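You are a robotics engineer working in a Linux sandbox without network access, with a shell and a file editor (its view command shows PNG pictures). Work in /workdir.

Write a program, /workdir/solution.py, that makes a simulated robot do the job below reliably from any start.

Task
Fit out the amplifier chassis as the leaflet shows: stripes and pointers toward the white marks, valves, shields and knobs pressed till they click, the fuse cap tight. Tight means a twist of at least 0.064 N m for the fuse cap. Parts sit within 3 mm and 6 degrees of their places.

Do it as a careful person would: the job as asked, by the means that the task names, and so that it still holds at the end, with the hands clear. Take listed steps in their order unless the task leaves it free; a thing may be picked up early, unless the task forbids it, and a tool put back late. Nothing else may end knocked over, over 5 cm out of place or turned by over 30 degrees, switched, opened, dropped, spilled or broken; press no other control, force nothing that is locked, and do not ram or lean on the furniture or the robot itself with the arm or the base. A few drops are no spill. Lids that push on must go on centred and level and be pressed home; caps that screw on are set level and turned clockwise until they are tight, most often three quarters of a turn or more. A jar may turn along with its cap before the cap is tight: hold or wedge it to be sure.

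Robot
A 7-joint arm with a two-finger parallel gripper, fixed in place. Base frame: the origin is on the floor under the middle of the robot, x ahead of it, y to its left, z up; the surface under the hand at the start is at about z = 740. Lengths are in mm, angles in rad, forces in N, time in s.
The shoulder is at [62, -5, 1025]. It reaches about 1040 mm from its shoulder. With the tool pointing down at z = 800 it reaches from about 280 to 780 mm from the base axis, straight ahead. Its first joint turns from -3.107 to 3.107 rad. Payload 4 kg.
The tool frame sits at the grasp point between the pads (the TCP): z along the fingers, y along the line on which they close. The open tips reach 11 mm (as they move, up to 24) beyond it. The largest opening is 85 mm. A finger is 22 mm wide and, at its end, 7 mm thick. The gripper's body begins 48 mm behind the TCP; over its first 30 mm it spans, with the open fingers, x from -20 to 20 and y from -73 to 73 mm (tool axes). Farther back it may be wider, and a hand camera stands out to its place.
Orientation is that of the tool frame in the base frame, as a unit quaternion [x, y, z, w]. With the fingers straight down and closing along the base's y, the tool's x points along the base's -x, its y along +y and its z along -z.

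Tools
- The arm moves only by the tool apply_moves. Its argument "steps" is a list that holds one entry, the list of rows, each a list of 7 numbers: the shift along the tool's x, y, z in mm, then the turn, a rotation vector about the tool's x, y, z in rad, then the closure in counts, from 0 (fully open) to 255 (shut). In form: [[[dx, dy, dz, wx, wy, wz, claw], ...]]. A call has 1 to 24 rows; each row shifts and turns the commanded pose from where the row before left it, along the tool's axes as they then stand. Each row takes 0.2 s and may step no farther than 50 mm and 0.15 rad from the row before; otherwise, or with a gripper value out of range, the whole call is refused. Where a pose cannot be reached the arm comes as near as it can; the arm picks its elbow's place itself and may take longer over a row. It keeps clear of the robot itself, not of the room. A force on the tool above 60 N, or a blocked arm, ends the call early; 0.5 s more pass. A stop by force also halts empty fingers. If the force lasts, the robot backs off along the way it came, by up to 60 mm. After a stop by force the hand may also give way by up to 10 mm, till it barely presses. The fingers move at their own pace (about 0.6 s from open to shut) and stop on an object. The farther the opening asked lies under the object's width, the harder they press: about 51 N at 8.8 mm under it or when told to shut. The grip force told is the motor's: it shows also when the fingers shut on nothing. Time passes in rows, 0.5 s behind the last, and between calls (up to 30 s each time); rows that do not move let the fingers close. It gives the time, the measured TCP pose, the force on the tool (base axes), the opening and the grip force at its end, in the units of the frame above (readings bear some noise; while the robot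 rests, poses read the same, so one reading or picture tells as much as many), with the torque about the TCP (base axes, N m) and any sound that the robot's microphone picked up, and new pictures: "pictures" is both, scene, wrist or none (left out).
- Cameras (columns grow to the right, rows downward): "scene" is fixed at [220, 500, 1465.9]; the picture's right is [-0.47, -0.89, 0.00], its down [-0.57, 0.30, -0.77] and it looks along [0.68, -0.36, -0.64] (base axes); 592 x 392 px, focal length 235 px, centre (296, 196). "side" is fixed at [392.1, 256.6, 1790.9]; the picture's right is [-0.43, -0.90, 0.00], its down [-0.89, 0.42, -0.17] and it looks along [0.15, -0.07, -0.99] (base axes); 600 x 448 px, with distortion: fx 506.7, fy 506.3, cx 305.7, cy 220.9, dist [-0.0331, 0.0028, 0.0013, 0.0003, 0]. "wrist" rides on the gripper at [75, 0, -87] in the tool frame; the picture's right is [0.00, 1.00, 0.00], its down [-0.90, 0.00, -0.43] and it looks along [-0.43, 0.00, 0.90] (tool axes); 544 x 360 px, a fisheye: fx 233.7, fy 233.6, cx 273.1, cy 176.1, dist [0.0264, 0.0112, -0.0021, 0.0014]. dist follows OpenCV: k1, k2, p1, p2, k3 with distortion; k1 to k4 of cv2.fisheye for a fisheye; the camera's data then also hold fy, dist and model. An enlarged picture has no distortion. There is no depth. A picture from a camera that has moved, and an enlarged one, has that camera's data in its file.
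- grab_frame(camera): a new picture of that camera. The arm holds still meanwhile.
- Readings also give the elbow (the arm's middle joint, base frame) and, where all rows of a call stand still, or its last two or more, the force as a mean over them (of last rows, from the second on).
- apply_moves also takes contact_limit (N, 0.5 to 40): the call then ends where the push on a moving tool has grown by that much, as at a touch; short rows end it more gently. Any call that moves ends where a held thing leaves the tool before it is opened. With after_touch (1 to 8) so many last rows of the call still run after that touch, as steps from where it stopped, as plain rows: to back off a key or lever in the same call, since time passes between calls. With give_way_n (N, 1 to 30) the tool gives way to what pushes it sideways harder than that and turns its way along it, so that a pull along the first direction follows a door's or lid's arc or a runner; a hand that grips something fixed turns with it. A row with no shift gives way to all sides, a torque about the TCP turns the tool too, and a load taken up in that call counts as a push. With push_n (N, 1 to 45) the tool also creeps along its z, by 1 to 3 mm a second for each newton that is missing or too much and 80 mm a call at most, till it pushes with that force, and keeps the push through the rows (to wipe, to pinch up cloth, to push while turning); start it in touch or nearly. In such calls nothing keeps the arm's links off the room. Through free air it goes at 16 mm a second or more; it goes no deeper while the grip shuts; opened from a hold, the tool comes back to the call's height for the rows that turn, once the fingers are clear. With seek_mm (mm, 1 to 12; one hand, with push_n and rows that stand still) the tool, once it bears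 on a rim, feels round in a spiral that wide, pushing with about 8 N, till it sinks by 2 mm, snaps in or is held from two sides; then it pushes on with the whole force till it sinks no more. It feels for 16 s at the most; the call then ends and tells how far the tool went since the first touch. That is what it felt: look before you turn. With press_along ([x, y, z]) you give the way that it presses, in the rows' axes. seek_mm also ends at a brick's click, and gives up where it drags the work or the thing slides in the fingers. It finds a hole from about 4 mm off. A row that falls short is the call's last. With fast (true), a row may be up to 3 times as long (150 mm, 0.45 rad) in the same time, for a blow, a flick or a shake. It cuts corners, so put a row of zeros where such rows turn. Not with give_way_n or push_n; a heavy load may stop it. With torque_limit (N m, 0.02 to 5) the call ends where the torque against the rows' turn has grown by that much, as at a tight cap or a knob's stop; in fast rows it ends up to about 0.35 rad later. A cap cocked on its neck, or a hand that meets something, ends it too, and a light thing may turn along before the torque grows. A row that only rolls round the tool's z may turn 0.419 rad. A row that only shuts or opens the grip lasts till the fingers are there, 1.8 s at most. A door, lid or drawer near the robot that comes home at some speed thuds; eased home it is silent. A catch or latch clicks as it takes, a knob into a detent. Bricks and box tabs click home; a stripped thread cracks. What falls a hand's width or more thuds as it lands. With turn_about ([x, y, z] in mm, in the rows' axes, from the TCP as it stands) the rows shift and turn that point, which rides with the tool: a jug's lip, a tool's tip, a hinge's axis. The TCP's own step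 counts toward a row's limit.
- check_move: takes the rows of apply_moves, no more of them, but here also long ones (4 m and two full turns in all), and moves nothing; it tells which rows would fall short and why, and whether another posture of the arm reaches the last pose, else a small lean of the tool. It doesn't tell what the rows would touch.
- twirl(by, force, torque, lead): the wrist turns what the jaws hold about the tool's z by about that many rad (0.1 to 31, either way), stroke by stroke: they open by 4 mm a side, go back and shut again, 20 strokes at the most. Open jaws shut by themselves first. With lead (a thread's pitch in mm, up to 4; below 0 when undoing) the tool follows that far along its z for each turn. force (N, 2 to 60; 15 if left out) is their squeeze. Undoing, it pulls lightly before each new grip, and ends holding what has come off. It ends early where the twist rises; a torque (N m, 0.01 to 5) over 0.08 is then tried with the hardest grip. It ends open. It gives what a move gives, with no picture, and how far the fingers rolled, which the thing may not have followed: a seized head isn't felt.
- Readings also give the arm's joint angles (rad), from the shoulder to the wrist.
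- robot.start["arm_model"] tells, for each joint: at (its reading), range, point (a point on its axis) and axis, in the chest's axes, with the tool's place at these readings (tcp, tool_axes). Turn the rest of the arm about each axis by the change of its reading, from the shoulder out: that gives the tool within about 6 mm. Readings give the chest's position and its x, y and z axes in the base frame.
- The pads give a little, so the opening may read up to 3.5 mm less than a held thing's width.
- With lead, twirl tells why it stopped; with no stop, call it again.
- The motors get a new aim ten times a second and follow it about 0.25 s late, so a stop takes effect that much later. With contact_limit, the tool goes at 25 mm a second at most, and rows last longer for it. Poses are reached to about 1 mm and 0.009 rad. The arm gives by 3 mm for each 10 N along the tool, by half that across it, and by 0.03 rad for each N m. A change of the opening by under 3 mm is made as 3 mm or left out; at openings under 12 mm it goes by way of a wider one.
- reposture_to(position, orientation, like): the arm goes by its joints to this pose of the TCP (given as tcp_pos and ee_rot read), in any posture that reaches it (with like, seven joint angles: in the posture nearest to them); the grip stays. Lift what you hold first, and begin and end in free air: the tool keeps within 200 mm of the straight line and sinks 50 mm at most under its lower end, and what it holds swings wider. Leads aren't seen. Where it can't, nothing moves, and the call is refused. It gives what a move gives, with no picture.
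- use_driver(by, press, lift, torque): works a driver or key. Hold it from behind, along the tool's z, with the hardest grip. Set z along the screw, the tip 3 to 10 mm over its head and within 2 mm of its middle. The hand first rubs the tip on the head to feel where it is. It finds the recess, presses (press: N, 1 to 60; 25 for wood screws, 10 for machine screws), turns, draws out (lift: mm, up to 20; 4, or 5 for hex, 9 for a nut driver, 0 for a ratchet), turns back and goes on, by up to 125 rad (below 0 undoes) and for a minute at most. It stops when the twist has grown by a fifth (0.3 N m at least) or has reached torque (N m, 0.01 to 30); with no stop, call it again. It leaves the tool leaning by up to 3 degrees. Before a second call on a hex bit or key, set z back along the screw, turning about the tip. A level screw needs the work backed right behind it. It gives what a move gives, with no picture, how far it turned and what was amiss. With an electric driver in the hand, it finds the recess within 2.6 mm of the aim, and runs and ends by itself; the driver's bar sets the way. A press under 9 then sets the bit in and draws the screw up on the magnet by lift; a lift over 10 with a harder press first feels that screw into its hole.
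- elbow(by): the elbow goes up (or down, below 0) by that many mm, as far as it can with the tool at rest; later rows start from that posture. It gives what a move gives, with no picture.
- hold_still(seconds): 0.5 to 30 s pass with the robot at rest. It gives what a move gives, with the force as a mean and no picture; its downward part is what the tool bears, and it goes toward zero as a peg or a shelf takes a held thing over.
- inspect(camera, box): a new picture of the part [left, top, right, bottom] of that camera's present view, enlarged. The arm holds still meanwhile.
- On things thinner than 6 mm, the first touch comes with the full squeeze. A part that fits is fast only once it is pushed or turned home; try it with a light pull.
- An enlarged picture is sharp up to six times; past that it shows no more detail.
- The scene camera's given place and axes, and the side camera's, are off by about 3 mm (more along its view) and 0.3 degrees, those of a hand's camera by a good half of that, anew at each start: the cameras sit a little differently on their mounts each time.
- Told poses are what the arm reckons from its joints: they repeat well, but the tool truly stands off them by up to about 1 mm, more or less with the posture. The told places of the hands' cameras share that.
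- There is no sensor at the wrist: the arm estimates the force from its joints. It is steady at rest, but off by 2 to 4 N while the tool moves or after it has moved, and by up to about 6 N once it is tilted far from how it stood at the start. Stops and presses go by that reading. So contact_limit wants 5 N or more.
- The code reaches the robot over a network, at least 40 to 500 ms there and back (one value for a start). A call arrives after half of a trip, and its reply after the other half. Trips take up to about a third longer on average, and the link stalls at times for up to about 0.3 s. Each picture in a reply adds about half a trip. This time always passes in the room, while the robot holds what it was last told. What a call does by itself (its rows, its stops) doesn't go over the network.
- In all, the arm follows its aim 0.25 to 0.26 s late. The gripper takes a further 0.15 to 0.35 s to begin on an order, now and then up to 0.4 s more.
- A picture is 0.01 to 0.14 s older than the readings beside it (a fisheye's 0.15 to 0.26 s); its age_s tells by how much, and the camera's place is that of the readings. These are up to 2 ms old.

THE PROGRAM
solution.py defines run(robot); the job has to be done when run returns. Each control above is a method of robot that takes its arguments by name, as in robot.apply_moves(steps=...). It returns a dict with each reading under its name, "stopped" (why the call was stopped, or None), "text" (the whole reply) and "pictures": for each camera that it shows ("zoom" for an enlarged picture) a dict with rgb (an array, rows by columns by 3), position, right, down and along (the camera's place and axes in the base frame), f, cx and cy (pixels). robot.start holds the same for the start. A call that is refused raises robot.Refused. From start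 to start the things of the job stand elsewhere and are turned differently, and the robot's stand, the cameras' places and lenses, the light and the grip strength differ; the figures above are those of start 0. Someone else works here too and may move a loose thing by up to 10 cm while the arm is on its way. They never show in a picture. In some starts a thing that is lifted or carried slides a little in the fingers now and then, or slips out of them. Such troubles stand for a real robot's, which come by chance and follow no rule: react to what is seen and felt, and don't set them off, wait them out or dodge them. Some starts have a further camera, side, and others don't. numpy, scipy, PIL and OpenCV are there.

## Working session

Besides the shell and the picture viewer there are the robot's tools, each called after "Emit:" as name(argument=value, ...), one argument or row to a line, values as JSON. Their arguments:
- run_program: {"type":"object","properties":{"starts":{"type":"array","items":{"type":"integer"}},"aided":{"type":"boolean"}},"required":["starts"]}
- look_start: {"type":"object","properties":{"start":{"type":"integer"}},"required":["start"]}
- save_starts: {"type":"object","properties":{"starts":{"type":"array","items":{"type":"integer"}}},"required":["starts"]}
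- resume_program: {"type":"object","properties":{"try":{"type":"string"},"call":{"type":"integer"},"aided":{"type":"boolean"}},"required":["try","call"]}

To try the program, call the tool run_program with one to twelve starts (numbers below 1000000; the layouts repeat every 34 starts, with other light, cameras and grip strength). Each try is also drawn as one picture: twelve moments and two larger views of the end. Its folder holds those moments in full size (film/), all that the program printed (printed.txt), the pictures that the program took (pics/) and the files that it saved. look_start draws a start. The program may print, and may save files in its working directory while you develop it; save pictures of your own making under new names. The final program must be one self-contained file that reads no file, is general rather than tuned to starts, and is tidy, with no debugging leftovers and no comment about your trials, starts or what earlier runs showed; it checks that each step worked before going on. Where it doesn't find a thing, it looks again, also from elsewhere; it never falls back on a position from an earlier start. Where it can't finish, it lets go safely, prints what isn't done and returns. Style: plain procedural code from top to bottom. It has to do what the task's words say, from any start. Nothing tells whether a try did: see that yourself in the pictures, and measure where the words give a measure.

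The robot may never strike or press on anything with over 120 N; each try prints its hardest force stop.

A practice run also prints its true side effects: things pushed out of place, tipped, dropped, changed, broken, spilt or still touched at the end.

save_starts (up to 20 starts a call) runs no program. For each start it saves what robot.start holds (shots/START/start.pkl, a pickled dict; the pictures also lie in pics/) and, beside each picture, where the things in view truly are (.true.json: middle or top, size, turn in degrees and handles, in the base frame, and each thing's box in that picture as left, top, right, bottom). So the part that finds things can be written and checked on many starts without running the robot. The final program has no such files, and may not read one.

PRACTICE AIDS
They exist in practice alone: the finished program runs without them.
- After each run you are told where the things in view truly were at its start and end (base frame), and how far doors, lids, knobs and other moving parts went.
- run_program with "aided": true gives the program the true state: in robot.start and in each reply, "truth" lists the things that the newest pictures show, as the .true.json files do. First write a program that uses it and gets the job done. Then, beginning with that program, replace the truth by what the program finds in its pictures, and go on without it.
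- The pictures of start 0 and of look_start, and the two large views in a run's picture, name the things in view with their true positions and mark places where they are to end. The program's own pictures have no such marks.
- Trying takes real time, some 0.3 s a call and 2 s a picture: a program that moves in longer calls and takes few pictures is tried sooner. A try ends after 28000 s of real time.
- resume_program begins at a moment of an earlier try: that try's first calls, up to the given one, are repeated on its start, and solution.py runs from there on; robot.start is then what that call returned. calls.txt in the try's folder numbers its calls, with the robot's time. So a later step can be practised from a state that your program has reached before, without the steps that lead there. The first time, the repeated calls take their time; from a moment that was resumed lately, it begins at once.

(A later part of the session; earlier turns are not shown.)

```bash
cd /workdir; cat src/h_plan.py dev.py
```

```text
# ---------------------------------------------------------------- choosing grasps

# lines on a part along which the pads can bear: both ends, the way they close, the width there, and a preference
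HOLDS = {
    'rectifier': [((0, 0, 58), (0, 0, 75), X, 38.4, 0), ((0, 0, 11), (0, 0, 32), X, 31.4, 0)],
    'power': [((0, 0, 35), (0, 0, 77), X, 28.6, 0), ((0, 0, 11), (0, 0, 32), X, 31.4, -0.2)],
    'preamp': [((0, 0, 9), (0, 0, 49), X, 20.8, 0), ((-4, 0, 30.5), (4, 0, 30.5), Z, 61, -1.5)],
    'shield': [((0, 0, 0), (0, 0, 64), X, 27.4, 0), ((-10, 0, 32.5), (10, 0, 32.5), Z, 65, -0.7)],
    'fuse': [((0, 0, 20), (0, 0, 32), X, 6.3, 0), ((0, 0, 0), (0, 0, 20), X, 6.3, -1)],
    'cap': [((0, 0, 0), (0, 0, 17), X, 18.3, 0), ((-7, 0, 9), (7, 0, 9), Z, 18, -0.5)],
    'knob': [((0, -3.8, 17), (0, 11.9, 17), X, 9.4, 1.0), ((0, 0, 4), (0, 0, 12.5), X, 15.6, 0),
             ((0, -3.35, 12.5), (0, -3.35, 20), Y, 30.5, -0.2), ((0, 0, 0), (0, 0, 3.1), X, 21, -0.6),
             ((0, -4, 10), (0, 9, 10), Z, 20, -0.3)],
}
ROLLS = spin(np.arange(24) * 15 * DEG)


def hold_options(kind, a, b, across, width):
    """Tool poses (in the part's frame) that put the pads on a line, and how firmly each holds."""
    a, b = np.array(a, float), np.array(b, float)
    length, along, tip = np.linalg.norm(b - a), unit(b - a), tip_reach(width)
    normal = np.cross(across, along)
    leans = np.arange(0, 360 if kind == 'knob' else 181, 15) * DEG
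    lean, flip, bite, slide = grid(leans, (1, -1), (2.5, 4.5, 7.5, 11, 16), np.arange(-16, length + 16)).T
    inward = np.where(np.sin(lean) < -0.01, -1, 1)[:, None] * normal
    axes = axes_from(flip[:, None] * across, np.sin(lean)[:, None] * normal - np.cos(lean)[:, None] * along)
    tools = pose(a + slide[:, None] * along + (bite - 11 * abs(np.cos(lean)))[:, None] * inward - tip * axes[:, :, 2], axes)
    stations = np.arange(0.25, length, 0.5)
    local = carry(inverse(tools), a + stations[:, None] * along)
    touch = (abs(local[..., 0]) < 10.5) & (local[..., 2] < tip - 0.5) & (local[..., 2] > tip - 35)
    contact = touch.sum(1) / 2
    centres, radii, is_end = hand_spheres(width + 3)
    good = np.flatnonzero((contact >= min(9, 0.8 * length)) & ((abs(np.sin(lean)) > 0.1) | (bite == 11)))
    good = good[clearance(tools[good], centres, radii + 2.5 * ~is_end, SOLIDS[kind]) > 0.3]
    firm = np.minimum(contact, 24) / 20 + np.minimum(bite, 9) / 8
    leading = np.where(np.cos(lean) > -0.01, np.argmax(touch, 1), np.argmax(touch[:, ::-1], 1)) / 2
    bucket = np.c_[lean, flip, bite, (leading + 0.1) // max(length / 4, 2.5)]
    good = good[np.argsort(-firm[good] + 0.001 * abs(slide[good] - length / 2), kind='stable')]
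    good = good[np.unique(bucket[good], axis=0, return_index=True)[1]]
    return tools[good], firm[good]


def grasps(kind):
    """All the grasps of a kind of part, in rows that differ by a roll about its axis: tool poses, holds, widths and worth."""
    if kind not in state['grasps']:
        options = [hold_options(kind, *hold[:4]) for hold in HOLDS[kind]]
        tools = pose(axes=ROLLS[:1 if kind == 'knob' else None, None]) @ np.concatenate([T for T, _ in options])
        hold = np.concatenate([np.full(len(T), i) for i, (T, _) in enumerate(options)])
        width, liking = np.array([entry[3:] for entry in HOLDS[kind]])[hold].T
        state['grasps'][kind] = dict(tool=tools, hold=hold, width=width, worth=np.concatenate([f for _, f in options]) + liking)
    return state['grasps'][kind]


def hand_room(tools, width, solids):
    """The least gap around the hand at these poses and on its way to them."""
    centres, radii, is_end = hand_spheres(width)
    behind = np.vstack([(centres - back * Z)[is_end | (centres[:, 0] > 40)] for back in (20, 45)])
    sizes = radii + 3.0 * ~is_end
    return clearance(tools, np.vstack([centres, behind]), np.r_[sizes, np.tile(sizes[is_end | (centres[:, 0] > 40)], 2)],
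                     solids, 6.0, 0.0)


def grasp_merit(kind, place, solids, rise, wanted=True):
    """For each grasp of a part at that place, how good it is there: 0 at best, -inf where the hand or the arm can't be."""
    table = grasps(kind)
    tools = place @ table['tool']
    merit = np.where((tools[..., 2, 2] < 0.1) & wanted, 0.0, -np.inf)
    for width in np.unique(table['width']):
        for spare, weight in ((0, 0.15), (5, 0.15), (12, 0.06)):
            some = np.isfinite(merit) & (table['width'] == width)
            gaps = hand_room(tools[some], min(width + spare, 85), solids)
            merit[some] += np.where((gaps > 0.8) | (spare > 5), weight * (np.maximum(gaps, -3) - 6), -np.inf)
    some = np.isfinite(merit)
    merit[some] += best_joints(tools[some], solids, rise)[1]
    return merit


def variants(kind, place, merit, free):
    """The place and the grasps' merit there, for each roll about the part's axis if that is free."""
    if not free or kind == 'knob':
        return [(place, merit)]
    return [(place @ pose(axes=roll), np.roll(merit, -k, 0)) for k, roll in enumerate(ROLLS)]


def seat_options(kind, seat, solids):
    merit = grasp_merit(kind, seat, solids, ENTRY[kind] + 30)
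    merit -= angle_between(-grasps(kind)['tool'][..., :3, 2], Z) * (0.9 if kind in ('knob', 'cap', 'fuse') else 0.5)
    return variants(kind, seat, merit, kind not in KEYED)


def free_spots(near, count):
    """Bare places on the table, within easy reach, where a part can be put down."""
    points = state['bare']
    room = np.min([distance(points + 5 * Z, solid) for solid in scene_solids()[1:]], 0)
    room = np.minimum(room, inside_table(points) - 20)
    cost = (np.linalg.norm(points - near, axis=1) + 4 * np.maximum(abs(np.linalg.norm((points - state['shoulder'])[:, :2], axis=1) - 490) - 70, 0)
            + 8 * np.maximum(130 - room, 0))
    spots = []
    while len(spots) < count and np.isfinite(cost).any():
        spots.append(points[np.argmin(cost)])
        cost[np.linalg.norm(points - spots[-1], axis=1) < 130] = np.inf
    return spots


def resting_options(kind, spot, solids, lying):
    """The ways a part can be put down at a spot, upright or lying: its pose and each grasp's merit there."""
    if lying:
        ways = [R @ spin(side * LYING[kind], Y) for R in ROLLS[::2] for side in ((1, -1) if kind == 'knob' else (1,))]
    else:
        ways = {'knob': ROLLS[::2], 'fuse': []}.get(kind, ROLLS[:1])
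    options = []
    for R in ways:
        place = pose(spot - (skin(kind) @ R.T)[:, 2].min() * Z - R @ middle_of(kind) * (1, 1, 0), R)
        options += variants(kind, place, grasp_merit(kind, place, solids, 50), True)
    return options


def best_move(start, options, bonus=0):
    """The best grasp that suits both the start and one of the options: merit, grasp and place."""
    merits = np.array([(start + merit).max() for _, merit in options]) + bonus
    place, merit = options[np.argmax(merits)]
    return merits.max(), np.unravel_index(np.argmax(start + merit), start.shape), place


def plan_move(part, seats, direct):
    """How to grasp the part and where to take it, as (merit, grasp, place, seat); the seat is None on the way to one."""
    kind, solids = part['kind'], scene_solids(part)
    worth, unread = grasps(kind)['worth'], kind in ('rectifier', 'power') and not part['marked']
    if direct and unread:
        return None
    start = grasp_merit(kind, part['pose'], solids, 50) + worth - part['mishaps'] * state['dice'].random(len(worth))
    if not np.isfinite(start).any():
        return None
    ends = [seat_options(kind, seat_pose(seat), solids) for seat in seats]
    if direct:
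        moves = [(*best_move(start, options), seat) for options, seat in zip(ends, seats)]
        best = max(moves, key=lambda entry: entry[0])
        return best if np.isfinite(best[0]) else None
    spots = free_spots(part['pose'][:3, 3], 2)
    rests = [option for spot in spots for option in resting_options(kind, spot, solids, False)]
    onward = np.max([merit for options in ends for _, merit in options], 0) if ends and not unread else 0
    for stage in range(3):
        if stage == 1:
            rests += [option for spot in spots for option in resting_options(kind, spot, solids, True)]
        if rests:
            bonus = np.array([(merit + onward + worth).max() for _, merit in rests])
            if unread and stage < 2:
                bonus[[place[2, 2] < 0.9 for place, _ in rests]] = -np.inf
            best = best_move(start, rests, bonus)
            if np.isfinite(best[0]):
                return (*best, None)
            if stage:
                onward = np.max([merit + extra for (_, merit), extra in zip(rests, bonus)], 0)
    return None


def tip_poses(points, yaw):
    """Tool poses, upright or leaning, that put the lowest edge of the shut finger tips at the points; and their merit."""
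    lean, bearing, roll = grid(np.array([0, 14, 28, 42]) * DEG, np.arange(8) * 45 * DEG, np.arange(12) * 30 * DEG)[7 * 12:].T
    axes = turn(lean[:, None] * heading(yaw + bearing)) @ spin(yaw + roll) @ spin(np.pi, X)
    edge = np.c_[-np.clip(10 * axes[:, 2, :2], -1, 1) * (10.5, 6.5), np.full(len(axes), tip_reach(0))]
    tools = pose(points[:, None] - (axes @ edge[..., None])[..., 0], axes)
    return tools, np.broadcast_to(-1.5 * lean - 0.7 * abs(np.sin(2 * roll)), tools.shape[:2]).copy()


def push_ways(part, fixed):
    """Directions and distances that bring a wedged part into the open, the best first."""
    points, middle = skin(part['kind']), centre_of(part)
    ways = heading(np.arange(48) * 7.5 * DEG) @ state['chassis']['pose'][:3, :3].T
    lengths, foot = np.arange(0, 170, 10), carry(part['pose'], points)[:, 2].min()
    shifts = ways[:, None] * lengths[:, None]
    gaps = clearance(shifted(part['pose'], shifts.reshape(-1, 3) + 3 * Z), points, np.zeros(len(points)), fixed[1:], 5.0, -20)
    gaps, ends = gaps.reshape(48, -1), middle + shifts
    tall = [solid for solid in scene_solids(part)[1:] if distance(np.r_[solid[0][:2, 3], foot + 3], solid) < 0 or solid[0][2, 3] > foot]
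    room = sum(np.minimum(np.min([distance(ends + up * Z, solid) for solid in tall], 0) / enough, 1) for up, enough in ((0, 50), (50, 80)))
    cost = 0.35 * lengths - 100 * room + 0.6 * np.maximum(np.linalg.norm((ends - state['shoulder'])[..., :2], axis=-1) - 660, 0)
    cost += 15 * part['mishaps'] * state['dice'].random((48, 1))
    cost[(np.minimum.accumulate(gaps, 1) < min(gaps[0, 0], 0) - 2) | (lengths < 20) | (inside_table(ends + 80 * ways[:, None]) < 0)] = np.inf
    return [(ways[i], lengths[np.argmin(cost[i])]) for i in np.argsort(cost.min(1)) if np.isfinite(cost[i].min())]


def plan_push(part):
    """Where the shut fingers start, and the shift that pushes a wedged part into the open; or None."""
    solids, own, middle = scene_solids(), solids_of(part), centre_of(part)
    fixed = scene_solids(*[other for other in located() if other['seat'] is None and not stands(other)], part)
    points = carry(part['pose'], skin(part['kind'])) - middle
    centres, radii, is_end = hand_spheres(0)
    for way, length in push_ways(part, fixed)[:24]:
        across = np.cross(Z, way)
        back, side, up = grid((17, 32, 60), (0, 0.3, -0.3, 0.6, -0.6), (2.5, 6, 11)).T
        level = middle + (side * (points @ across).max())[:, None] * across
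        touch = level + (first_hit(level - 150 * way, np.tile(way, (len(level), 1)), own).clip(0, 150) - 150)[:, None] * way
        starts = touch - back[:, None] * way
        starts[:, 2] = middle[2] + np.minimum(points[:, 2].min() + up, -1)
        tools, merit = tip_poses(starts, np.arctan2(way[1], way[0]))
        travels = np.repeat(back + length - 9, tools.shape[1])
        tools, merit = tools.reshape(-1, 4, 4), (merit - (2 * abs(side) + back / 50 + up / 15)[:, None]).ravel()
        gaps = hand_room(tools, 0, solids)
        for share in np.linspace(1, 0.1, 10):
            some = np.flatnonzero(gaps > 1.2)
            along = shifted(tools[some], share * travels[some, None] * way)
            gaps[some] = np.minimum(gaps[some], clearance(along, centres, radii + 3.0 * ~is_end, fixed, 6.0, 0.0))
        some = np.flatnonzero(gaps > 1.2)
        joints, ease = best_joints(tools[some], solids, 30)
        for i in np.argsort(-(merit[some] + 0.25 * gaps[some] + ease))[:min(np.isfinite(ease).sum(), 40)]:
            postures, slack = joints_like(shifted(tools[some[i]], travels[some[i]] * way), joints[i])
            if slack[0] > 0.06 and abs(postures[0] - joints[i]).max() < 1:
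                return tools[some[i]], travels[some[i]] * way
    return None


def stands(part):
    return abs(part['pose'][2, 2]) > 0.97


def seat_pose(seat):
    return state['chassis']['pose'] @ pose([*seat['at'], {'fuse': 2, 'cap': 20}.get(seat['kind'], 0)])


KEYED = ('rectifier', 'power', 'knob')
ENTRY = dict(rectifier=12, power=12, preamp=8, shield=61, fuse=18, cap=11, knob=14)
LYING = dict(rectifier=87 * DEG, power=91.5 * DEG, preamp=90 * DEG, shield=90 * DEG, fuse=90 * DEG, cap=90 * DEG, knob=102 * DEG)

import pickle,time,os
np.set_printoptions(precision=2,suppress=True,linewidth=200)
KINDS={'amplifier chassis':'chassis','power valve':'power','rectifier valve':'rectifier','preamp valve':'preamp','valve shield':'shield','pointer knob':'knob','fuse cap':'cap','cartridge fuse':'fuse','shield board':'board','valve rack':'rack','amplifier leaflet':'leaflet'}
LOG=[]; CALLS=[0]; T0=time.time(); _print=print
def print(*a):
    LOG.append(' '.join(map(str,a)))
    with open('log.txt','a') as f: f.write(LOG[-1]+'\n')
    if not LOG[-1].startswith(('#','Trying')): _print(*a)
def fmt(a):
    if isinstance(a,np.ndarray) and a.shape==(4,4): return '<%.1f %.1f %.1f z(%.2f %.2f %.2f) yaw%.1f>'%(*a[:3,3],*a[:3,2],np.arctan2(a[1,0],a[0,0])/DEG)
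    if isinstance(a,(float,np.floating)): return '%.2f'%a
    if isinstance(a,tuple): return ','.join(map(str,a))
    return str(a)[:90]
def note(tag,*a):
    n=len(LOG)
    if a and isinstance(a[-1],list) and a[-1] and isinstance(a[-1][0],dict):
        V=a[-1]; a=a[:-1]; kind='chassis' if tag=='chassis' else a[0]; T=a[-1]; ims=[]
        for v in V:
            im=v['rgb']; im=np.ascontiguousarray((255*np.clip(im/np.percentile(im,99.5),0,1)**.8).astype(np.uint8))
            local,asp=aspect_in(v,kind,T[None]); px,sh=in_view(v,carry(local[0],aspects(kind)[0][asp[0]][:,:3]))
            for p,s in zip(px,sh):
                if abs(p).max()<5000: cv2.circle(im,tuple(int(round(x*8)) for x in p),11,(0,255,255) if s else (255,0,255),-1,cv2.LINE_AA,3)
            ims.append(cv2.resize(im,(400,400),interpolation=cv2.INTER_AREA))
        cv2.imwrite('n%03d.jpg'%n,np.hstack(ims)[:,:,::-1])
        pickle.dump(dict(tag=tag,kind=kind,pose=T,grey=state['grey'],views=[{k:(x.astype(np.uint8) if k=='rgb' else x.astype(np.float16) if k=='depth' else x) for k,x in v.items() if k not in('lines','tints','busy')} for v in V]),open('n%03d.pkl'%n,'wb'))
    print('#%d c%d t%.0f r%.0f'%(n,CALLS[0],state['reply']['time_s'],time.time()-T0),tag,*map(fmt,a))
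def slim():
    for p in state['parts']:
        for v in p.get('views',[]):
            for k in('lines','tints','busy'): v.pop(k,None)
            v['rgb']=v['rgb'].astype(np.uint8).astype(np.float32)
def checkpoint():
    keep={k:v for k,v in state.items() if k not in('robot','aspects','grasps','reply')}
    saved=[(p,p.pop('views')) for p in state['parts'] if 'views' in p]
    pickle.dump(keep,open('cp%03d.pkl'%CALLS[0],'wb'))
    for p,v in saved: p['views']=v
    note('checkpoint')
def restore():
    robot=state['robot']
    class W:
        Refused=robot.Refused; start=robot.start
        def __getattr__(s,n):
            def f(**k):
                if n!='check_move': CALLS[0]+=1
                try: r=getattr(robot,n)(**k)
                except robot.Refused as e: note('REFUSED',n,str(e)[:90],joints_now(),np.array(k.get('like',[]))); raise
                if r.get('stopped') and not any(w in r['stopped'] for w in('as much as was asked','it sank','twist')): note('STOP',n,r['stopped'],np.array(r['tcp_pos']),np.array(r['ft_force']),np.array(r['joint angles']))
                if r.get('heard') and r['heard']!='snap': note('HEARD',r['heard'])
                return r
            return f
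    state['robot']=W()
    if RESUME and robot.start['time_s']>0:
        keep=pickle.load(open(RESUME,'rb')); keep.pop('tool'); state.update(keep); CALLS[0]=int(RESUME[-7:-4])
        for p in state['parts']: p['views']=[]
        return True
    return False
RESUME=None
```

```bash
cd /workdir; cat src/i_work.py; cat mk.sh ed.py off.py lg.sh summ.py
```

```text
# ---------------------------------------------------------------- handling the parts

def widest_opening(tool, width, solids):
    """How far the fingers can open around a part of that width."""
    openings = np.minimum(width + np.array([12, 9, 7, 5]), 85)
    return next((opening for opening in openings if hand_room(tool[None], opening, solids)[0] > 2), openings[-1])


def approach(tool):
    """Goes from above to a tool pose, the last stretch along the fingers. Tells whether the way was free."""
    for back in (40, 8):
        if move(tool @ pose(-back * Z), step=10, contact_limit=9)['stopped']:
            return False
    return settle(tool)


def reach_for(part, hold, width):
    """Brings the open fingers round the part, after a last look at it."""
    kind = part['kind']
    for looks in range(2):
        before, tool = part['pose'], part['pose'] @ hold
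        set_fingers(widest_opening(tool, width, scene_solids(part)))
        go_near(tool, 40, 0)
        seen = still_there(part, [snap(centre_of(part), LENGTH[kind] + 60)], 0.5 * LIKELY[kind])
        if seen is not None:
            tool = shifted(tool, (carry(seen, middle_of(kind)) - centre_of(part)) * (0.8, 0.8, 0))
        if seen is not None or looks:
            break
        marked = part['marked']
        if not examine(part) or np.linalg.norm(carry(part['pose'], AXIS) - carry(before, AXIS), axis=1).max() > 2.5:
            raise Trouble('the %s is no longer where it was' % kind)
        part.update(pose=before, marked=marked)
    if not approach(tool):
        withdraw(40, 0)
        examine(part)
        raise Trouble('the hand met something on its way to the %s' % kind)


def pick(part, grasp):
    table = grasps(part['kind'])
    hold, width = table['tool'][grasp], table['width'][grasp[1]]
    reach_for(part, hold, width)
    opening = state['opening']
    gripped = set_fingers(0)['gripper_width']
    note('gripped', part['kind'], gripped, width)
    if not width - 3.6 < gripped < width + 3:
        set_fingers(opening)
        withdraw(40, 0)
        examine(part)
        raise Trouble('the fingers did not close on the %s as planned' % part['kind'])
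    state.update({'held': part, 'grip': inverse(hold), 'hold width': width})
    withdraw(0, 40)


def measure_grip():
    """Looks at how the part sits between the fingers."""
    kind, place = state['held']['kind'], state['tool'] @ state['grip']
    views = [snap(carry(place, middle_of(kind)), LENGTH[kind] + 40)]
    cover(views, [])
    tool, pads = views[0]['tool'], (tip_reach(state['hold width']) - 8) * Z
    best = refine(kind, (tool @ state['grip'])[None], views, [1.5, 1, 1, 0.7, 0.5, 0.4, 0.4],
                  freedom_of((1.0, 0.5, 0.8), (0.004, 0.015, 0.004), tool[:3, :3]))
    x, z, swing = grid(np.arange(-12, 13, 3), np.arange(-24, 25, 3), np.arange(-40, 41, 8) * DEG).T
    seeds = tool @ pose(pads + np.c_[x, 0 * x, z], spin(swing, Y)) @ pose(-pads) @ state['grip']
    best = np.r_[best, sift(kind, seeds, views, 1.5, 0.4, 60, freedom_of((2, 0.3, 2), (0.004, 0.06, 0.004), tool[:3, :3]))[:1]]
    merit = merit_of(kind, best, views, 0.4) * (1.25, 1)
    grip = inverse(tool) @ best[np.argmax(merit)]
    note('grip', kind, merit, inverse(state['grip']) @ grip, best[np.argmax(merit)], views)
    if merit.max() > 0.5 * LIKELY[kind]:
        state['grip'] = grip


def foot_height(place):
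    return ((state['tool'] @ state['grip'])[:3, 3] - place[:3, 3])[2]


def let_go(place):
    """Opens the fingers, leaves the part at that place, and backs away."""
    part = state['held']
    set_fingers(widest_opening(state['tool'], state['hold width'], scene_solids()))
    part['pose'], state['held'] = place, None
    withdraw(40, 0)


def tool_for(place, rolls_freely):
    """The tool pose that brings the held part to the place, turned as little as may be."""
    if rolls_freely:
        off = place[:3, :3].T @ (state['tool'] @ state['grip'])[:3, :3]
        place = place @ pose(axes=spin(np.arctan2(off[1, 0] - off[0, 1], off[0, 0] + off[1, 1])))
    tool = place @ inverse(state['grip'])
    if hand_room(tool[None], state['hold width'], scene_solids())[0] < -1 or joints_like(tool, joints_now())[1][0] < 0:
        raise Trouble('the %s has shifted too far in the fingers' % state['held']['kind'])
    return tool


def put_down(place):
    part = state['held']
    go_near(place @ inverse(state['grip']), 0, 30)
    measure_grip()
    tool = tool_for(place, False)
    move(shifted(tool, 8 * Z), step=10, contact_limit=9)
    move(shifted(tool, -4 * Z), step=1.5, contact_limit=5)
    check_hold()
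    note('put down', foot_height(place))
    let_go(state['tool'] @ state['grip'])
    if not examine(part):
        raise Trouble('the %s did not stay where it was put' % part['kind'])


def sight_seat(seat):
    """The seat's pose as it shows from where the hand is; None if the chassis seems to have moved."""
    chassis, part = state['chassis'], state['held']
    views = [snap(carry(chassis['pose'], [0.8 * seat['at'][0], 0.4 * seat['at'][1], 0]), 240)]
    cover(views, scene_solids(chassis)[1:] + solids_of(dict(part, pose=state['tool'] @ state['grip'])))
    fitted = refine('chassis', chassis['pose'][None], views, [2, 1.4, 1, 0.7, 0.5, 0.5], freedom_of((1.3, 1.3, 0.3), (0, 0, 0.003)))
    edges, _, shown = agreement('chassis', fitted, views, 0.7)
    note('chassis', edges, shown, (inverse(chassis['pose']) @ fitted[0])[:3, 3], fitted[0], views)
    if edges[0] > 0.15:
        return fitted[0] @ inverse(chassis['pose']) @ seat_pose(seat)
    return seat_pose(seat) if edges[0] > 0.5 * shown[0] else None


def enter(place, kind, feel):
    """Lowers the held part into its place and presses it home, feeling round for the way in if told to. Tells whether it clicked."""
    tool = tool_for(place, kind not in KEYED)
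    move(shifted(tool, (ENTRY[kind] + 12) * Z), step=10, contact_limit=9)
    settle(shifted(tool, (ENTRY[kind] + 5) * Z))
    state['heard'] = ''
    move(shifted(tool, -2 * (kind != 'fuse') * Z), step=4, contact_limit=7)
    note('touched', foot_height(place))
    if feel and foot_height(place) > SEATED:
        down = (-state['tool'][2, :3]).tolist()
        send([[0] * 6], push_n=10, seek_mm=feel, press_along=down)
        note('sought', foot_height(place), state['reply']['stopped'], state['reply'].get('the tool went since the first touch'))
        send([[0] * 6] * 4, push_n=2, press_along=down)
    check_hold()
    if kind in ('fuse', 'cap'):
        return press(tool[2, 3] + 2.5, -np.inf)
    return press(tool[2, 3] - 4, tool[2, 3] + SEATED)


def install(seat, place):
    """Takes the held part to its seat and leaves it there, pressed home if the grip allows."""
    part, kind, hold = state['held'], seat['kind'], inverse(seat_pose(seat)) @ place
    for attempt in range(4):
        if not attempt or place is None:
            go_near(seat_pose(seat) @ hold @ inverse(state['grip']), 0, ENTRY[kind] + 20)
        measure_grip()
        place = sight_seat(seat)
        if place is None:
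            refit(state['chassis'], look_round(carry(state['chassis']['pose'], grid((-90, 90), (-40, 40), [2])), 380, 480, 3, 25 * DEG, []))
            continue
        clicked = enter(place, kind, (0, 3, 5, 5)[attempt])
        if not clicked:
            measure_grip()
        off = inverse(place) @ state['tool'] @ state['grip']
        note('height', clicked, off)
        if clicked or (-4 < off[2, 3] < SEATED and np.hypot(off[0, 3], off[1, 3]) < 4 and off[2, 2] > 0.99):
            let_go(place)
            part['seat'], seat['part'], seat['done'] = seat, part, clicked
            return
        withdraw(0, ENTRY[kind] + 15)
    raise Trouble('the %s would not go into its seat' % kind)


def press_from_above(seat):
    """Presses a part that sits loosely in its seat with the shut finger tips."""
    part = seat['part']
    tools, merit = (array[0] for array in tip_poses(carry(part['pose'], LENGTH[part['kind']] * Z)[None], 0.0))
    gaps = hand_room(shifted(tools, -3 * Z), 0, scene_solids(part))
    merit = np.where(gaps > 1, merit + 0.2 * gaps + best_joints(tools, scene_solids(), 30)[1], -np.inf)
    if not np.isfinite(merit.max()):
        return
    tool = tools[np.argmax(merit)]
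    set_fingers(0)
    go_near(tool, 0, 30)
    settle(shifted(tool, 6 * Z))
    state['heard'] = ''
    if move(shifted(tool, -3 * Z), step=2, contact_limit=7)['stopped']:
        seat['done'] = press(tool[2, 3] - 8, np.inf)
    withdraw(0, 30)


def tighten(seat):
    """Screws the cap down till it is tight."""
    part, table = seat['part'], grasps('cap')
    wanted = (table['hold'] == 0) & (table['tool'][..., 2, 2] < -0.999)
    merit = grasp_merit('cap', shifted(part['pose'], -4 * Z), scene_solids(part), 30, wanted) + table['worth']
    if not np.isfinite(merit.max()):
        raise Trouble('the cap is out of reach')
    reach_for(part, table['tool'][np.unravel_index(np.argmax(merit), merit.shape)], 18.3)
    rolled = 0.0
    for _ in range(3):
        reply = take_in(state['robot'].twirl(by=14, force=20, torque=0.1, lead=1.5))
        rolled += reply.get('fingers rolled', 0)
        note('twirl', reply.get('fingers rolled'), reply['stopped'], reply.get('heard'))
        if reply['stopped']:
            break
    seat['done'] = 'twist' in str(reply['stopped']) and rolled > 4
    state['opening'] = 30
    withdraw(0, 40)


def finish(seat):
    """Completes a part that has been left in its seat."""
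    part = state['busy with'] = seat['part']
    if not examine(part) or np.linalg.norm(part['pose'][:3, 3] - seat_pose(seat)[:3, 3]) > 5 or not stands(part):
        part['seat'] = seat['part'] = None
        raise Trouble('the %s is not in its seat' % part['kind'])
    if part['kind'] == 'fuse':
        seat['done'] = True
    elif part['kind'] == 'cap':
        tighten(seat)
    else:
        press_from_above(seat)
    if not seat['done']:
        part['seat'] = seat['part'] = None
        raise Trouble('the %s did not go home' % part['kind'])


def push_out(part):
    plan = plan_push(part)
    if plan is None:
        lose(part, centre_of(part))
        raise Trouble('the hand cannot get at the %s' % part['kind'])
    tool, shift = plan
    note('push', shift, tool)
    set_fingers(0)
    go_near(tool, 40, 0)
    if approach(tool):
        move(shifted(tool, shift), step=5, contact_limit=14)
        note('pushed', state['reply']['stopped'], state['tool'][:3, 3] - tool[:3, 3])
        move(shifted(state['tool'], -3 * unit(shift)))
    centre = centre_of(part) + 0.8 * (state['tool'][:3, 3] - tool[:3, 3]) * (1, 1, 0)
    withdraw(40, 0)
    lose(part, centre)


def advance(seats):
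    """Does the next thing that brings a part nearer to one of these open seats."""
    for seat in seats:
        if seat['part'] is not None:
            return finish(seat)
    kinds = [seat['kind'] for seat in seats]
    for part in state['parts']:
        while part['pose'] is None and (part['hunts'] < 2 or part['kind'] in kinds) and hunt(part):
            pass
    parts = sorted((part for part in located() if part['seat'] is None and part['kind'] in kinds), key=stands)
    if not parts:
        return False
    for part in parts:
        if part['kind'] in ('rectifier', 'power') and stands(part) and not part['marked']:
            read_stripe(part)
    for direct in (True, False):
        for part in parts:
            plan = plan_move(part, [seat for seat in seats if seat['kind'] == part['kind']], direct)
            if plan is not None and (not direct or plan[0] > -1 - part['moves']):
                return carry_out(part, *plan)
    part = min(parts, key=lambda part: part['mishaps'])
    points = carry(part['pose'], skin(part['kind']))
    for other in located():
        if other is not part and other['seat'] is None and not stands(other) and min(distance(points, s).min() for s in solids_of(other)) < 20:
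            plan = plan_move(other, [], False)
            if plan is not None:
                return carry_out(other, *plan)
    state['busy with'] = part
    push_out(part)
    part['mishaps'] += 0.5


def carry_out(part, merit, grasp, place, seat):
    note('plan', part['kind'], merit, grasp, grasps(part['kind'])['tool'][grasp], seat and seat['at'])
    state['busy with'] = part
    part['moves'] += 1
    pick(part, grasp)
    if seat is None:
        put_down(place)
    else:
        install(seat, place)


def free_the_hand():
    """Lays down whatever the hand holds, as gently as it can, and raises the hand."""
    part = state['held']
    if part is not None:
        for spot in free_spots(state['tool'][:3, 3], 3):
            options = pose(spot, ROLLS[:, None] @ spin(np.arange(-90, 91, 15) * DEG, X) @ state['tool'][:3, :3]).reshape(-1, 4, 4)
            options = shifted(options, -(carry(options @ state['grip'], skin(part['kind']))[..., 2].min(1) - spot[2])[:, None] * Z)
            tilt = abs((options @ state['grip'])[:, 2, 2])
            merit = best_joints(options, scene_solids(), 40, joints_now())[1] - 6 * np.minimum(tilt, np.sqrt(np.maximum(1 - tilt ** 2, 0)))
            merit[hand_room(options, min(state['hold width'] + 8, 85), scene_solids()) < 1] = -np.inf
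            if np.isfinite(merit.max()):
                try:
                    go_near(options[np.argmax(merit)], 0, 30)
                    break
                except Trouble:
                    pass
    if state['held'] is not None:
        move(shifted(state['tool'], -250 * Z), step=5, contact_limit=7)
        let_go(state['tool'] @ state['grip'])
        examine(part)
    withdraw(0, 0)


def begin(robot):
    seats = [dict(kind=kind, at=at, part=None, done=False) for kind, places in (
        ('rectifier', BIG_SOCKETS[2:]), ('power', BIG_SOCKETS[:2]), ('preamp', SMALL_SOCKETS), ('shield', SMALL_SOCKETS),
        ('fuse', [HOLDER]), ('cap', [HOLDER]), ('knob', SHAFTS)) for at in places]
    parts = [dict(kind=seat['kind'], pose=None, seat=None, mishaps=0, moves=0) for seat in seats]
    fixtures = {name: dict(kind=name, pose=None) for name in FIXTURES}
    state.clear()
    state.update(fixtures, robot=robot, seats=seats, parts=parts, things=list(fixtures.values()) + parts, cloths=[], held=None,
                 opening=85, heard='', table=TABLE, headroom=290, lens=robot.start['pictures']['wrist'], eye_fix=np.eye(4),
                 aspects={}, grasps={}, dice=np.random.default_rng(0))
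    state['hold width'], state['busy with'] = 0, parts[0]
    take_in(robot.start)
    state['shoulder'] = np.array(robot.start['chest position']) + robot.start['arm_model']['point'][0][0] * X
    state['eye'] = inverse(state['tool']) @ camera_pose(state['lens'])


def work():
    for kinds in (('rectifier', 'power'), ('preamp',), ('shield',), ('fuse',), ('cap',), ('knob',)):
        for _ in range(30):
            seats = [seat for seat in state['seats'] if seat['kind'] in kinds and not seat['done']
                     and all(other['done'] for other in state['seats'] if other['at'] == seat['at'] and other['kind'] == UNDER.get(seat['kind']))]
            checkpoint()
            try:
                if not seats or advance(seats) is False:
                    break
            except Trouble as trouble:
                print('Trying again: %s.' % trouble)
                state['busy with']['mishaps'] += 1
                free_the_hand()


AXIS = np.array([0 * Z, 30 * Z])
SEATED = 4.5
UNDER = {'shield': 'preamp', 'cap': 'fuse'}


def run(robot):
    begin(robot)
    try:
        if not restore():
            survey()
        work()
    except (Trouble, robot.Refused) as trouble:
        print('Stopping: %s.' % trouble)
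    free_the_hand()
    for seat in state['seats']:
        if not seat['done']:
            print('Not done: the %s at %s on the chassis.' % (seat['kind'], seat['at']))
cat src/*.py dev.py > solution.py
[ -n "$1" ] && echo "RESUME='$1'" >> solution.py
[ -n "$2" ] && cat $2 >> solution.py
python3 -m py_compile solution.py
def sub(p,a,b,n=1):
    p='/workdir/'+p; s=open(p).read(); assert s.count(a)>=1,(p,a); open(p,'w').write(s.replace(a,b) if n==0 else s.replace(a,b,n))
def between(p,a,b,new):
    """replace from the start of a up to (not including) b"""
    p='/workdir/'+p; s=open(p).read(); i=s.index(a); j=s.index(b,i+1) if b else len(s); open(p,'w').write(s[:i]+new+s[j:])
def fn(p,name,new):
    """replace a whole top-level function"""
    import re
    p='/workdir/'+p; s=open(p).read(); i=s.index('def %s('%name); m=re.search(r'\n\n\n(?=\S)',s[i:]); j=i+m.start() if m else len(s)-1
    open(p,'w').write(s[:i]+new.strip('\n')+s[j:] if new.strip() else s[:i]+s[j+3:])
# offline access to the program's functions
import glob,pickle,time,sys
for f in sorted(glob.glob('/workdir/src/*.py')): exec(compile(open(f).read(),f,'exec'))
from ds import load,sheet
np.set_printoptions(precision=2,suppress=True,linewidth=170)
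state.update(aspects={},grasps={},grey=np.array([.08,-.2,4.7]),eye_fix=np.eye(4),table=740.,things=[],held=None,shoulder=np.array([62,-5,1025.]))
def overlay(view,items,box=None,gain=True):
    im=view['rgb']; im=np.ascontiguousarray((255*np.clip(im/np.percentile(im,99.5),0,1)**.8).astype(np.uint8))
    for kind,T in items:
        local,a=aspect_in(view,kind,T[None]); e=aspects(kind)[0][a[0]]
        px,sh=in_view(view,carry(local[0],e[:,:3]))
        for p,s in zip(px,sh):
            if abs(p).max()<5000: cv2.circle(im,tuple(int(round(v*8)) for v in p),10,(0,255,255) if s else (255,0,255),-1,cv2.LINE_AA,3)
    return im
def views_of(L,pred):
    state['eye']=L['eye']
    return [make_view(p,w) for t,p,w in L['shots'] if t and pred(t)]
def truth_things(L):
    th={}
    for (k,c),t in L['truth'].items():
        c=np.array(c); R=spin(t['yaw']*DEG)
        if k=='chassis': th[k]=dict(kind=k,pose=pose([c[0],c[1],786],R))
        elif k in('rack','board'): th[k]=dict(kind=k,pose=pose([c[0],c[1],740],R))
        elif k=='leaflet': th[k]=dict(kind=k,pose=pose(np.array([c[0],c[1],740])-96*R[:,1],R))
    return th
import json
def start_views(s,cams=('scene',)):
    S=pickle.load(open('/workdir/shots/%d/start.pkl'%s,'rb')); V=[]
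    for c in cams:
        p=S['pictures'][c]; rgb=p['rgb']
        if c=='side':
            K=np.array([[p['f'],0,p['cx']],[0,p['fy'],p['cy']],[0,0,1]]); rgb=cv2.undistort(rgb,K,np.array(p['dist']))
        V.append(dict(camera=camera_pose(p),f=p['f'],centre=np.array([p['cx'],p['cy']]),rgb=rgb.astype(np.float32),tool=pose([0,0,-999]),width=85))
    T={}
    for f in glob.glob('/workdir/shots/%d/pics/*.true.json'%s):
        d=json.load(open(f)); d=d if isinstance(d,list) else d.get('things',d)
        for t in d:
            if t['name'] in KINDS: T[(KINDS[t['name']],tuple(t['centre']))]=t
    return V,dict(truth=T)
KINDS={'amplifier chassis':'chassis','power valve':'power','rectifier valve':'rectifier','preamp valve':'preamp','valve shield':'shield','pointer knob':'knob','fuse cap':'cap','cartridge fuse':'fuse','shield board':'board','valve rack':'rack','amplifier leaflet':'leaflet'}
from PIL import Image
def note(*a): pass
def run_views(d,lo=0,hi=99):
    V=[]; w=json.load(open(d+'/pics/000_wrist.json'))
    state['eye']=pose([75,0,-87],np.array([[0,1,0],[-.9,0,-.43],[-.43,0,.9]]).T/np.array([1,.9974,.9974]))
    for f in sorted(glob.glob(d+'/pics/*zoom.json'))[lo:hi]:
        p=json.load(open(f)); p['rgb']=np.array(Image.open(f[:-4]+'png').convert('RGB')); V.append(make_view(p,85))
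    return V
def noted(d,n):
    r=pickle.load(open(glob.glob('/workdir/runs/%s/n%03d.pkl'%(d,n))[0],'rb')); state['grey']=r['grey']
    for v in r['views']: v['rgb']=v['rgb'].astype(np.float32); v['depth']=v['depth'].astype(np.float32)
    return r
# lg.sh run start from to : lines of a log
awk -v a=$3 -v b=$4 'NR>a && NR<=b+1' /workdir/runs/$1_start$2/log.txt | grep -v "checkpoint${5:+\|$5}" | sed 's/ r[0-9]* / /; s/-0\.00/0/g; s/0\.00/0/g; s/; the commanded pose.\{0,30\}//; s/  */ /g' | cut -c1-190
import sys,glob,re,collections
for d in sorted(glob.glob('/workdir/runs/%s_start*'%sys.argv[1]),key=lambda d:int(d.split('start')[-1])):
    try: L=open(d+'/log.txt').read().splitlines()
    except Exception: print(d,'no log'); continue
    s=int(d.split('start')[-1]); last=[l for l in L if l[0]=='#'][-1].split()
    ev=[]
    for i,l in enumerate(L):
        if l.startswith('Trying again'): ev.append((i,l[14:-1].replace('the ','')))
        elif l.startswith(('Stopping','Not done')): ev.append((i,l.replace('the ','').replace(' on chassis.','')))
        elif ' STOP ' in l and 'contact' not in l and 'push on' not in l: ev.append((i,'STOP'))
        elif ' REFUSED ' in l: ev.append((i,'REF'))
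        elif ' HEARD ' in l: ev.append((i,l.split('HEARD ')[1][:25]))
        elif ' height False' in l and len(sys.argv)>2: ev.append((i,'noclick'))
        elif ' push ' in l[:40]: ev.append((i,'push'))
    c=collections.OrderedDict()
    for i,e in ev: c.setdefault(e,[]).append(i)
    print(s,'L%d'%(s%34),last[2],last[3],'plans',sum(' plan ' in l for l in L),'|','; '.join('%s@%s'%(e,','.join(map(str,v[:3]))+('..x%d'%len(v) if len(v)>3 else '')) for e,v in c.items()))
```

```bash
cd /workdir; python3 summ.py 019 | cut -c1-900; sh lg.sh 019 114 372 520 "lean\|candidate\|stripe\|refit" | head -130
```

```text
102 L0 t400 r1871 plans 0 | 
103 L1 t154 r789 plans 0 | 
104 L2 t88 r128 plans 0 | 
105 L3 t422 r1495 plans 0 | 
106 L4 t100 r129 plans 0 | 
107 L5 t275 r1270 plans 0 | 
108 L6 t58 r91 plans 0 | 
109 L7 t55 r348 plans 0 | 
110 L8 t60 r688 plans 0 | 
112 L10 t8763 r10320 plans 35 | preamp is not in its seat@170; REF@235,236,440..x67; shield did not go home@254; fuse has shifted too far in fingers@306; push@315,329,359..x24; knob is no longer where it was@350; pop, pop@365; pop@382,526; hand cannot get at fuse@421,535,563..x4; hand met something on its way to knob@624,629,634; knob would not go into its seat@661,714,740..x8; no free way for arm@678; knob has shifted too far in fingers@854; knob did not stay where it was put@895; Not done: rectifier at (61, 42)@949; Not done: fuse at (143, -35)@950; Not done: cap at (143, -35)@951
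114 L12 t8147 r10559 plans 34 | rectifier would not go into its seat@86,143,180; REF@282,410,411..x6; preamp is not in its seat@324; STOP@353,674,695..x4; thud@354,774; shield slipped out of fingers@355; fuse is not in its seat@440; hand cannot get at fuse@467,480,485..x25; push@471,602,639; knob slipped out of fingers@675,696,775; knob did not stay where it was put@687; hand met something on its way to knob@711,716,721..x5; fingers did not close on knob as planned@748; hand cannot get at knob@781,785,789..x16; Not done: fuse at (143, -35)@842; Not done: cap at (143, -35)@843; Not done: knob at (36, -35)@844
119 L17 t96 r131 plans 0 | 
#372 c983 t2284 plan shield 2.95 5,129 <-20.7 5.6 58.2 z(0.93 -0.25 -0.26) yaw-15.0> None
#373 c989 t2306 still there shield 0.42 0.60 <590.8 -235.9 761.6 z(0.96 0.27 0) yaw105.9>
#374 c995 t2315 gripped shield 27.20 27.40
#375 c1000 t2330 grip shield [0.54 0.54] <-0.5 1.3 -0.4 z(0 -0.02 1.00) yaw0.0> <529.2 -251.8 769.4 z(-0.02 0 1.00) yaw-104.8>
#376 c1002 t2334 put down 6.44
#377 c1013 t2353 examine shield 0.54 <528.1 -252.2 804.7 z(-0.02 -0.02 -1.00) yaw81.6>
#378 c1013 t2353 ends -0.54 [ 0. -0.02 0.01 0.94 0.85 0.9 ] [-0.91 -0.77 -0.77 0.84 0.62 0.62]
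#380 c1013 t2353 plan shield 1.70 20,20 <0.7 0.4 56.1 z(-0.22 -0.13 -0.97) yaw-150.0> -80,-35
#381 c1017 t2374 still there shield 0.57 1.07 <527.4 -252.6 740.5 z(0.01 0 1.00) yaw-98.3>
#382 c1022 t2382 gripped shield 27.50 27.40
#383 c1026 t2392 grip shield [0.43 0.38] <-0.3 -0.3 0.3 z(0.01 0 1.00) yaw0.0> <596.4 -499.2 877.5 z(-0.01 0 1.00) yaw131.9>
#384 c1027 t2392 chassis [0.48] [0.21] [-0.1 -0.22 -0.01] <516.5 -462.1 787.1 z(0 0 1.00) yaw131.8>
#385 c1031 t2402 touched 6.78
#394 c1040 t2416 height True <2.0 0.7 -10.3 z(-0.01 0 1.00) yaw-0.0>
#396 c1043 t2420 plan shield 3.44 18,132 <18.5 -0.0 48.2 z(-0.97 0 -0.26) yaw180.0> None
#397 c1048 t2438 still there shield 0.63 1.45 <644.2 -150.5 761.9 z(-1.00 -0.04 -0.01) yaw112.9>
#398 c1054 t2447 gripped shield 26.80 27.40
#399 c1060 t2465 grip shield [0.74 0.6 ] <-0.5 0.1 -0.9 z(0.03 0 1.00) yaw0.0> <618.0 7.8 768.5 z(-0.01 -0.02 1.00) yaw-119.9>
#400 c1062 t2470 put down -0.75
#401 c1074 t2499 examine shield 0.48 <617.8 7.5 804.4 z(0.01 0.02 -1.00) yaw69.3>
#402 c1074 t2499 ends -0.57 [0.03 0.03 0.02 0.92 0.96 0.89] [-0.9 -0.75 -0.77 0.82 0.59 0.62]
#404 c1074 t2499 plan shield 1.42 18,52 <5.5 -0.0 55.7 z(-0.50 0 -0.87) yaw180.0> -136,-35
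#405 c1077 t2511 still there shield 0.09 0.52 <618.2 8.5 740.3 z(0 -0.01 1.00) yaw-110.8>
#406 c1085 t2532 examine shield 0.55 <617.7 7.8 804.4 z(0.01 0.02 -1.00) yaw-169.6>
#407 c1085 t2532 ends -0.59 [0.01 0.03 0.02 0.96 0.94 0.88] [-0.89 -0.76 -0.78 0.82 0.6 0.63]
#408 c1088 t2542 still there shield 0.09 0.44 <618.0 8.5 740.3 z(0 -0.01 1.00) yaw-110.8>
#409 c1094 t2552 gripped shield 27.20 27.40
#410 c1096 t2553 REFUSED reposture_to it found no way there; nothing moved [-0.26 0.78 0.04 1.57 2.39 -0.9 -1.13] [-0.49 0.83 0.02 1.27 1.23 -0.07 -0.64]
#411 c1098 t2556 REFUSED reposture_to it found no way there; nothing moved [-0.4 0.81 -0.01 1.42 1.84 -0.46 -0.9 ] [-0.49 0.83 0.02 1.27 1.23 -0.07 -0.64]
#412 c1102 t2566 grip shield [0.48 0.49] <0.2 0.1 -3.3 z(0.01 0 1.00) yaw-0.0> <633.1 -540.4 874.2 z(-0.01 0.01 1.00) yaw131.7>
#413 c1103 t2566 chassis [0.22] [0.08] [-0.18 -0.07 -0. ] <516.5 -462.3 787.1 z(0 0 1.00) yaw131.8>
#414 c1108 t2576 touched 3.56
#416 c1110 t2579 height True <1.4 0.1 -3.6 z(0 0 1.00) yaw-0.2>
#419 c1113 t2584 plan fuse 0.56 8,7 <-0.8 -0.5 47.6 z(0.22 0.13 -0.97) yaw30.0> 143,-35
#420 c1117 t2593 still there fuse 0.66 1.71 <723.7 -296.2 748.6 z(0 -0.02 1.00) yaw5.6>
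#421 c1123 t2602 gripped fuse 6.50 6.30
#422 c1127 t2614 grip fuse [0.35 0.38] <-4.5 -2.9 -14.3 z(-0.02 -0.01 1.00) yaw-0.0> <449.3 -327.3 824.6 z(0 0.02 1.00) yaw-138.1>
#423 c1128 t2614 chassis [0.4] [0.27] [-0.12 0.21 -0.01] <516.2 -462.4 787.1 z(0 0 1.00) yaw131.8>
#424 c1133 t2622 touched 7.48
#428 c1138 t2628 grip fuse [0.47 0.4 ] <-0.1 -0.2 0.1 z(0 0 1.00) yaw-0.0> <448.1 -333.1 796.3 z(-0.01 0 1.00) yaw-138.4>
#429 c1138 t2628 height False <-0.1 -0.3 7.4 z(0 0 1.00) yaw89.8>
#430 c1140 t2630 grip fuse [0.46 0.4 ] <0.0 -0.0 0.0 z(0 0 1.00) yaw-0.0> <447.3 -332.6 836.0 z(-0.01 0 1.00) yaw-138.4>
#431 c1141 t2630 chassis [0.43] [0.27] [-0.05 0.07 -0.01] <516.3 -462.3 787.1 z(0 0 1.00) yaw131.8>
#432 c1145 t2638 touched 7.41
#433 c1146 t2648 sought 0.61 stopped in row 1: it sank and bears again, or is held from two sides
#434 c1149 t2651 grip fuse [0.45 0.38] <-0.1 -0.0 0.1 z(0 0 1.00) yaw-0.0> <446.3 -336.2 789.9 z(0.01 0 1.00) yaw-138.5>
#435 c1149 t2651 height False <-1.6 3.0 0.8 z(0 -0.01 1.00) yaw89.7>
#437 c1161 t2674 examine fuse 0.15 <449.8 -329.9 804.8 z(0.04 -0.67 0.74) yaw4.0>
#438 c1167 t2691 examine fuse 0.12 <458.4 -349.4 829.4 z(-0.43 0.59 -0.69) yaw176.7>
#439 c1173 t2706 examine fuse 0.11 <451.7 -348.2 802.9 z(0.07 0.80 0.59) yaw-1.0>
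Trying again: the fuse is not in its seat.
#444 c1191 t2765 examine fuse 0.11 <506.9 -459.5 788.7 z(0.69 -0.71 -0.13) yaw44.0>
#445 c1199 t2783 examine fuse 0.13 <524.8 -477.3 784.4 z(-0.69 0.70 0.15) yaw-136.8>
#446 c1210 t2811 examine fuse 0.11 <508.3 -459.6 788.1 z(0.38 -0.48 -0.79) yaw169.6>
#448 c1218 t2830 examine fuse 0.10 <613.7 -417.4 758.1 z(-0.70 -0.27 -0.66) yaw176.6>
#449 c1225 t2853 examine fuse 0.08 <590.3 -428.6 734.3 z(0.78 0.08 0.62) yaw3.5>
#451 c1232 t2869 examine fuse 0.11 <373.2 -408.3 793.9 z(-0.62 0.47 0.62) yaw3.9>
#452 c1238 t2886 examine fuse 0.10 <372.6 -407.2 791.6 z(-0.60 0.51 0.62) yaw-2.9>
#453 c1244 t2899 examine fuse 0.13 <369.6 -405.4 794.8 z(-0.62 0.76 -0.18) yaw-163.6>
#455 c1253 t2921 examine fuse 0.13 <449.9 -287.7 751.8 z(0.75 0.66 -0.04) yaw151.4>
#456 c1261 t2942 examine fuse 0.13 <467.7 -275.0 742.8 z(-0.46 -0.27 0.85) yaw-4.4>
#457 c1269 t2959 examine fuse 0.15 <466.2 -276.8 746.1 z(-0.56 -0.14 0.82) yaw12.4>
#462 c1277 t2977 still there knob 0.32 1.60 <641.3 -284.7 749.7 z(-0.80 -0.56 -0.21) yaw-152.0>
#464 c1286 t3005 examine fuse 0.12 <552.3 -626.2 748.6 z(-0.67 0.74 0) yaw41.7>
#465 c1295 t3028 examine fuse 0.14 <535.5 -607.6 748.8 z(0.68 -0.74 -0.02) yaw-140.5>
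#466 c1306 t3058 examine fuse 0.23 <535.1 -606.9 742.7 z(0.67 -0.74 -0.01) yaw-163.6>
Trying again: the hand cannot get at the fuse.
#470 c1331 t3133 examine fuse 0.17 <405.2 -641.4 770.4 z(-0.60 -0.59 -0.53) yaw179.5>
#471 c1331 t3133 push [64.44 43.95 0.04] <379.6 -671.2 787.3 z(-0.04 -0.24 -0.97) yaw-54.8>
#472 c1341 t3162 pushed None [63.75 43.87 -0.56]
#477 c1364 t3216 examine fuse 0.08 <561.2 -639.4 743.3 z(0.91 0.39 0.13) yaw113.3>
#479 c1372 t3240 examine fuse 0.20 <409.8 -635.6 746.6 z(-0.71 -0.71 -0.04) yaw-44.8>
Trying again: the hand cannot get at the fuse.
#484 c1393 t3302 examine fuse 0.20 <342.2 -703.1 747.4 z(-0.71 -0.71 0) yaw-45.2>
Trying again: the hand cannot get at the fuse.
#489 c1414 t3365 examine fuse 0.14 <330.8 -826.4 748.0 z(-0.68 -0.73 -0.07) yaw-42.8>
#490 c1420 t3375 examine fuse 0.09 <318.7 -837.7 731.1 z(0.36 0.28 0.89) yaw9.6>
#492 c1428 t3395 examine fuse 0.18 <416.5 -634.2 747.4 z(-0.72 -0.69 0.02) yaw56.9>
Trying again: the hand cannot get at the fuse.
#497 c1450 t3473 examine fuse 0.08 <565.0 -500.7 797.0 z(-0.52 -0.61 -0.59) yaw-177.3>
#505 c1470 t3529 examine fuse 0.14 <543.3 -498.9 785.1 z(0.68 -0.73 0.05) yaw42.7>
#506 c1478 t3557 examine fuse 0.13 <547.6 -503.6 785.3 z(0.68 -0.73 0.05) yaw43.1>
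#507 c1489 t3588 examine fuse 0.14 <543.8 -498.8 784.7 z(0.67 -0.74 0.02) yaw42.2>
#509 c1501 t3614 examine fuse 0.08 <620.3 -638.0 738.9 z(-0.79 -0.57 0.23) yaw-5.1>
#511 c1511 t3641 examine fuse 0.10 <528.9 -397.2 785.1 z(0.60 0.72 0.35) yaw-8.4>
#512 c1518 t3660 examine fuse 0.09 <528.3 -397.2 785.1 z(0.61 0.71 0.35) yaw-6.7>
#517 c1538 t3710 examine fuse 0.04 <568.5 -640.0 746.8 z(0.99 -0.02 -0.10) yaw88.9>
#519 c1545 t3731 examine fuse 0.09 <275.0 -495.1 756.8 z(0.60 -0.49 -0.63) yaw175.6>
```

```bash
cd /workdir; ls runs/019_start114 | grep -v '^n[0-9]\|^cp' ; du -sh runs; df -h /workdir | tail -1; cd runs/019_start114; python3 -c "
import cv2,numpy as np
a=[cv2.imread('n%03d.jpg'%n) for n in (420,422,428,434)]
b=cv2.imread('n437.jpg'); b=np.hstack([b,cv2.imread('n423.jpg')])
cv2.imwrite('/workdir/tmp/v.png',np.vstack([np.hstack(a),b]))"
```

```text
calls.txt
film
film.png
log.txt
pics
printed.txt
solution.py
3.2G	runs
/dev/vda        252G  4.9G   77G   6% /
```

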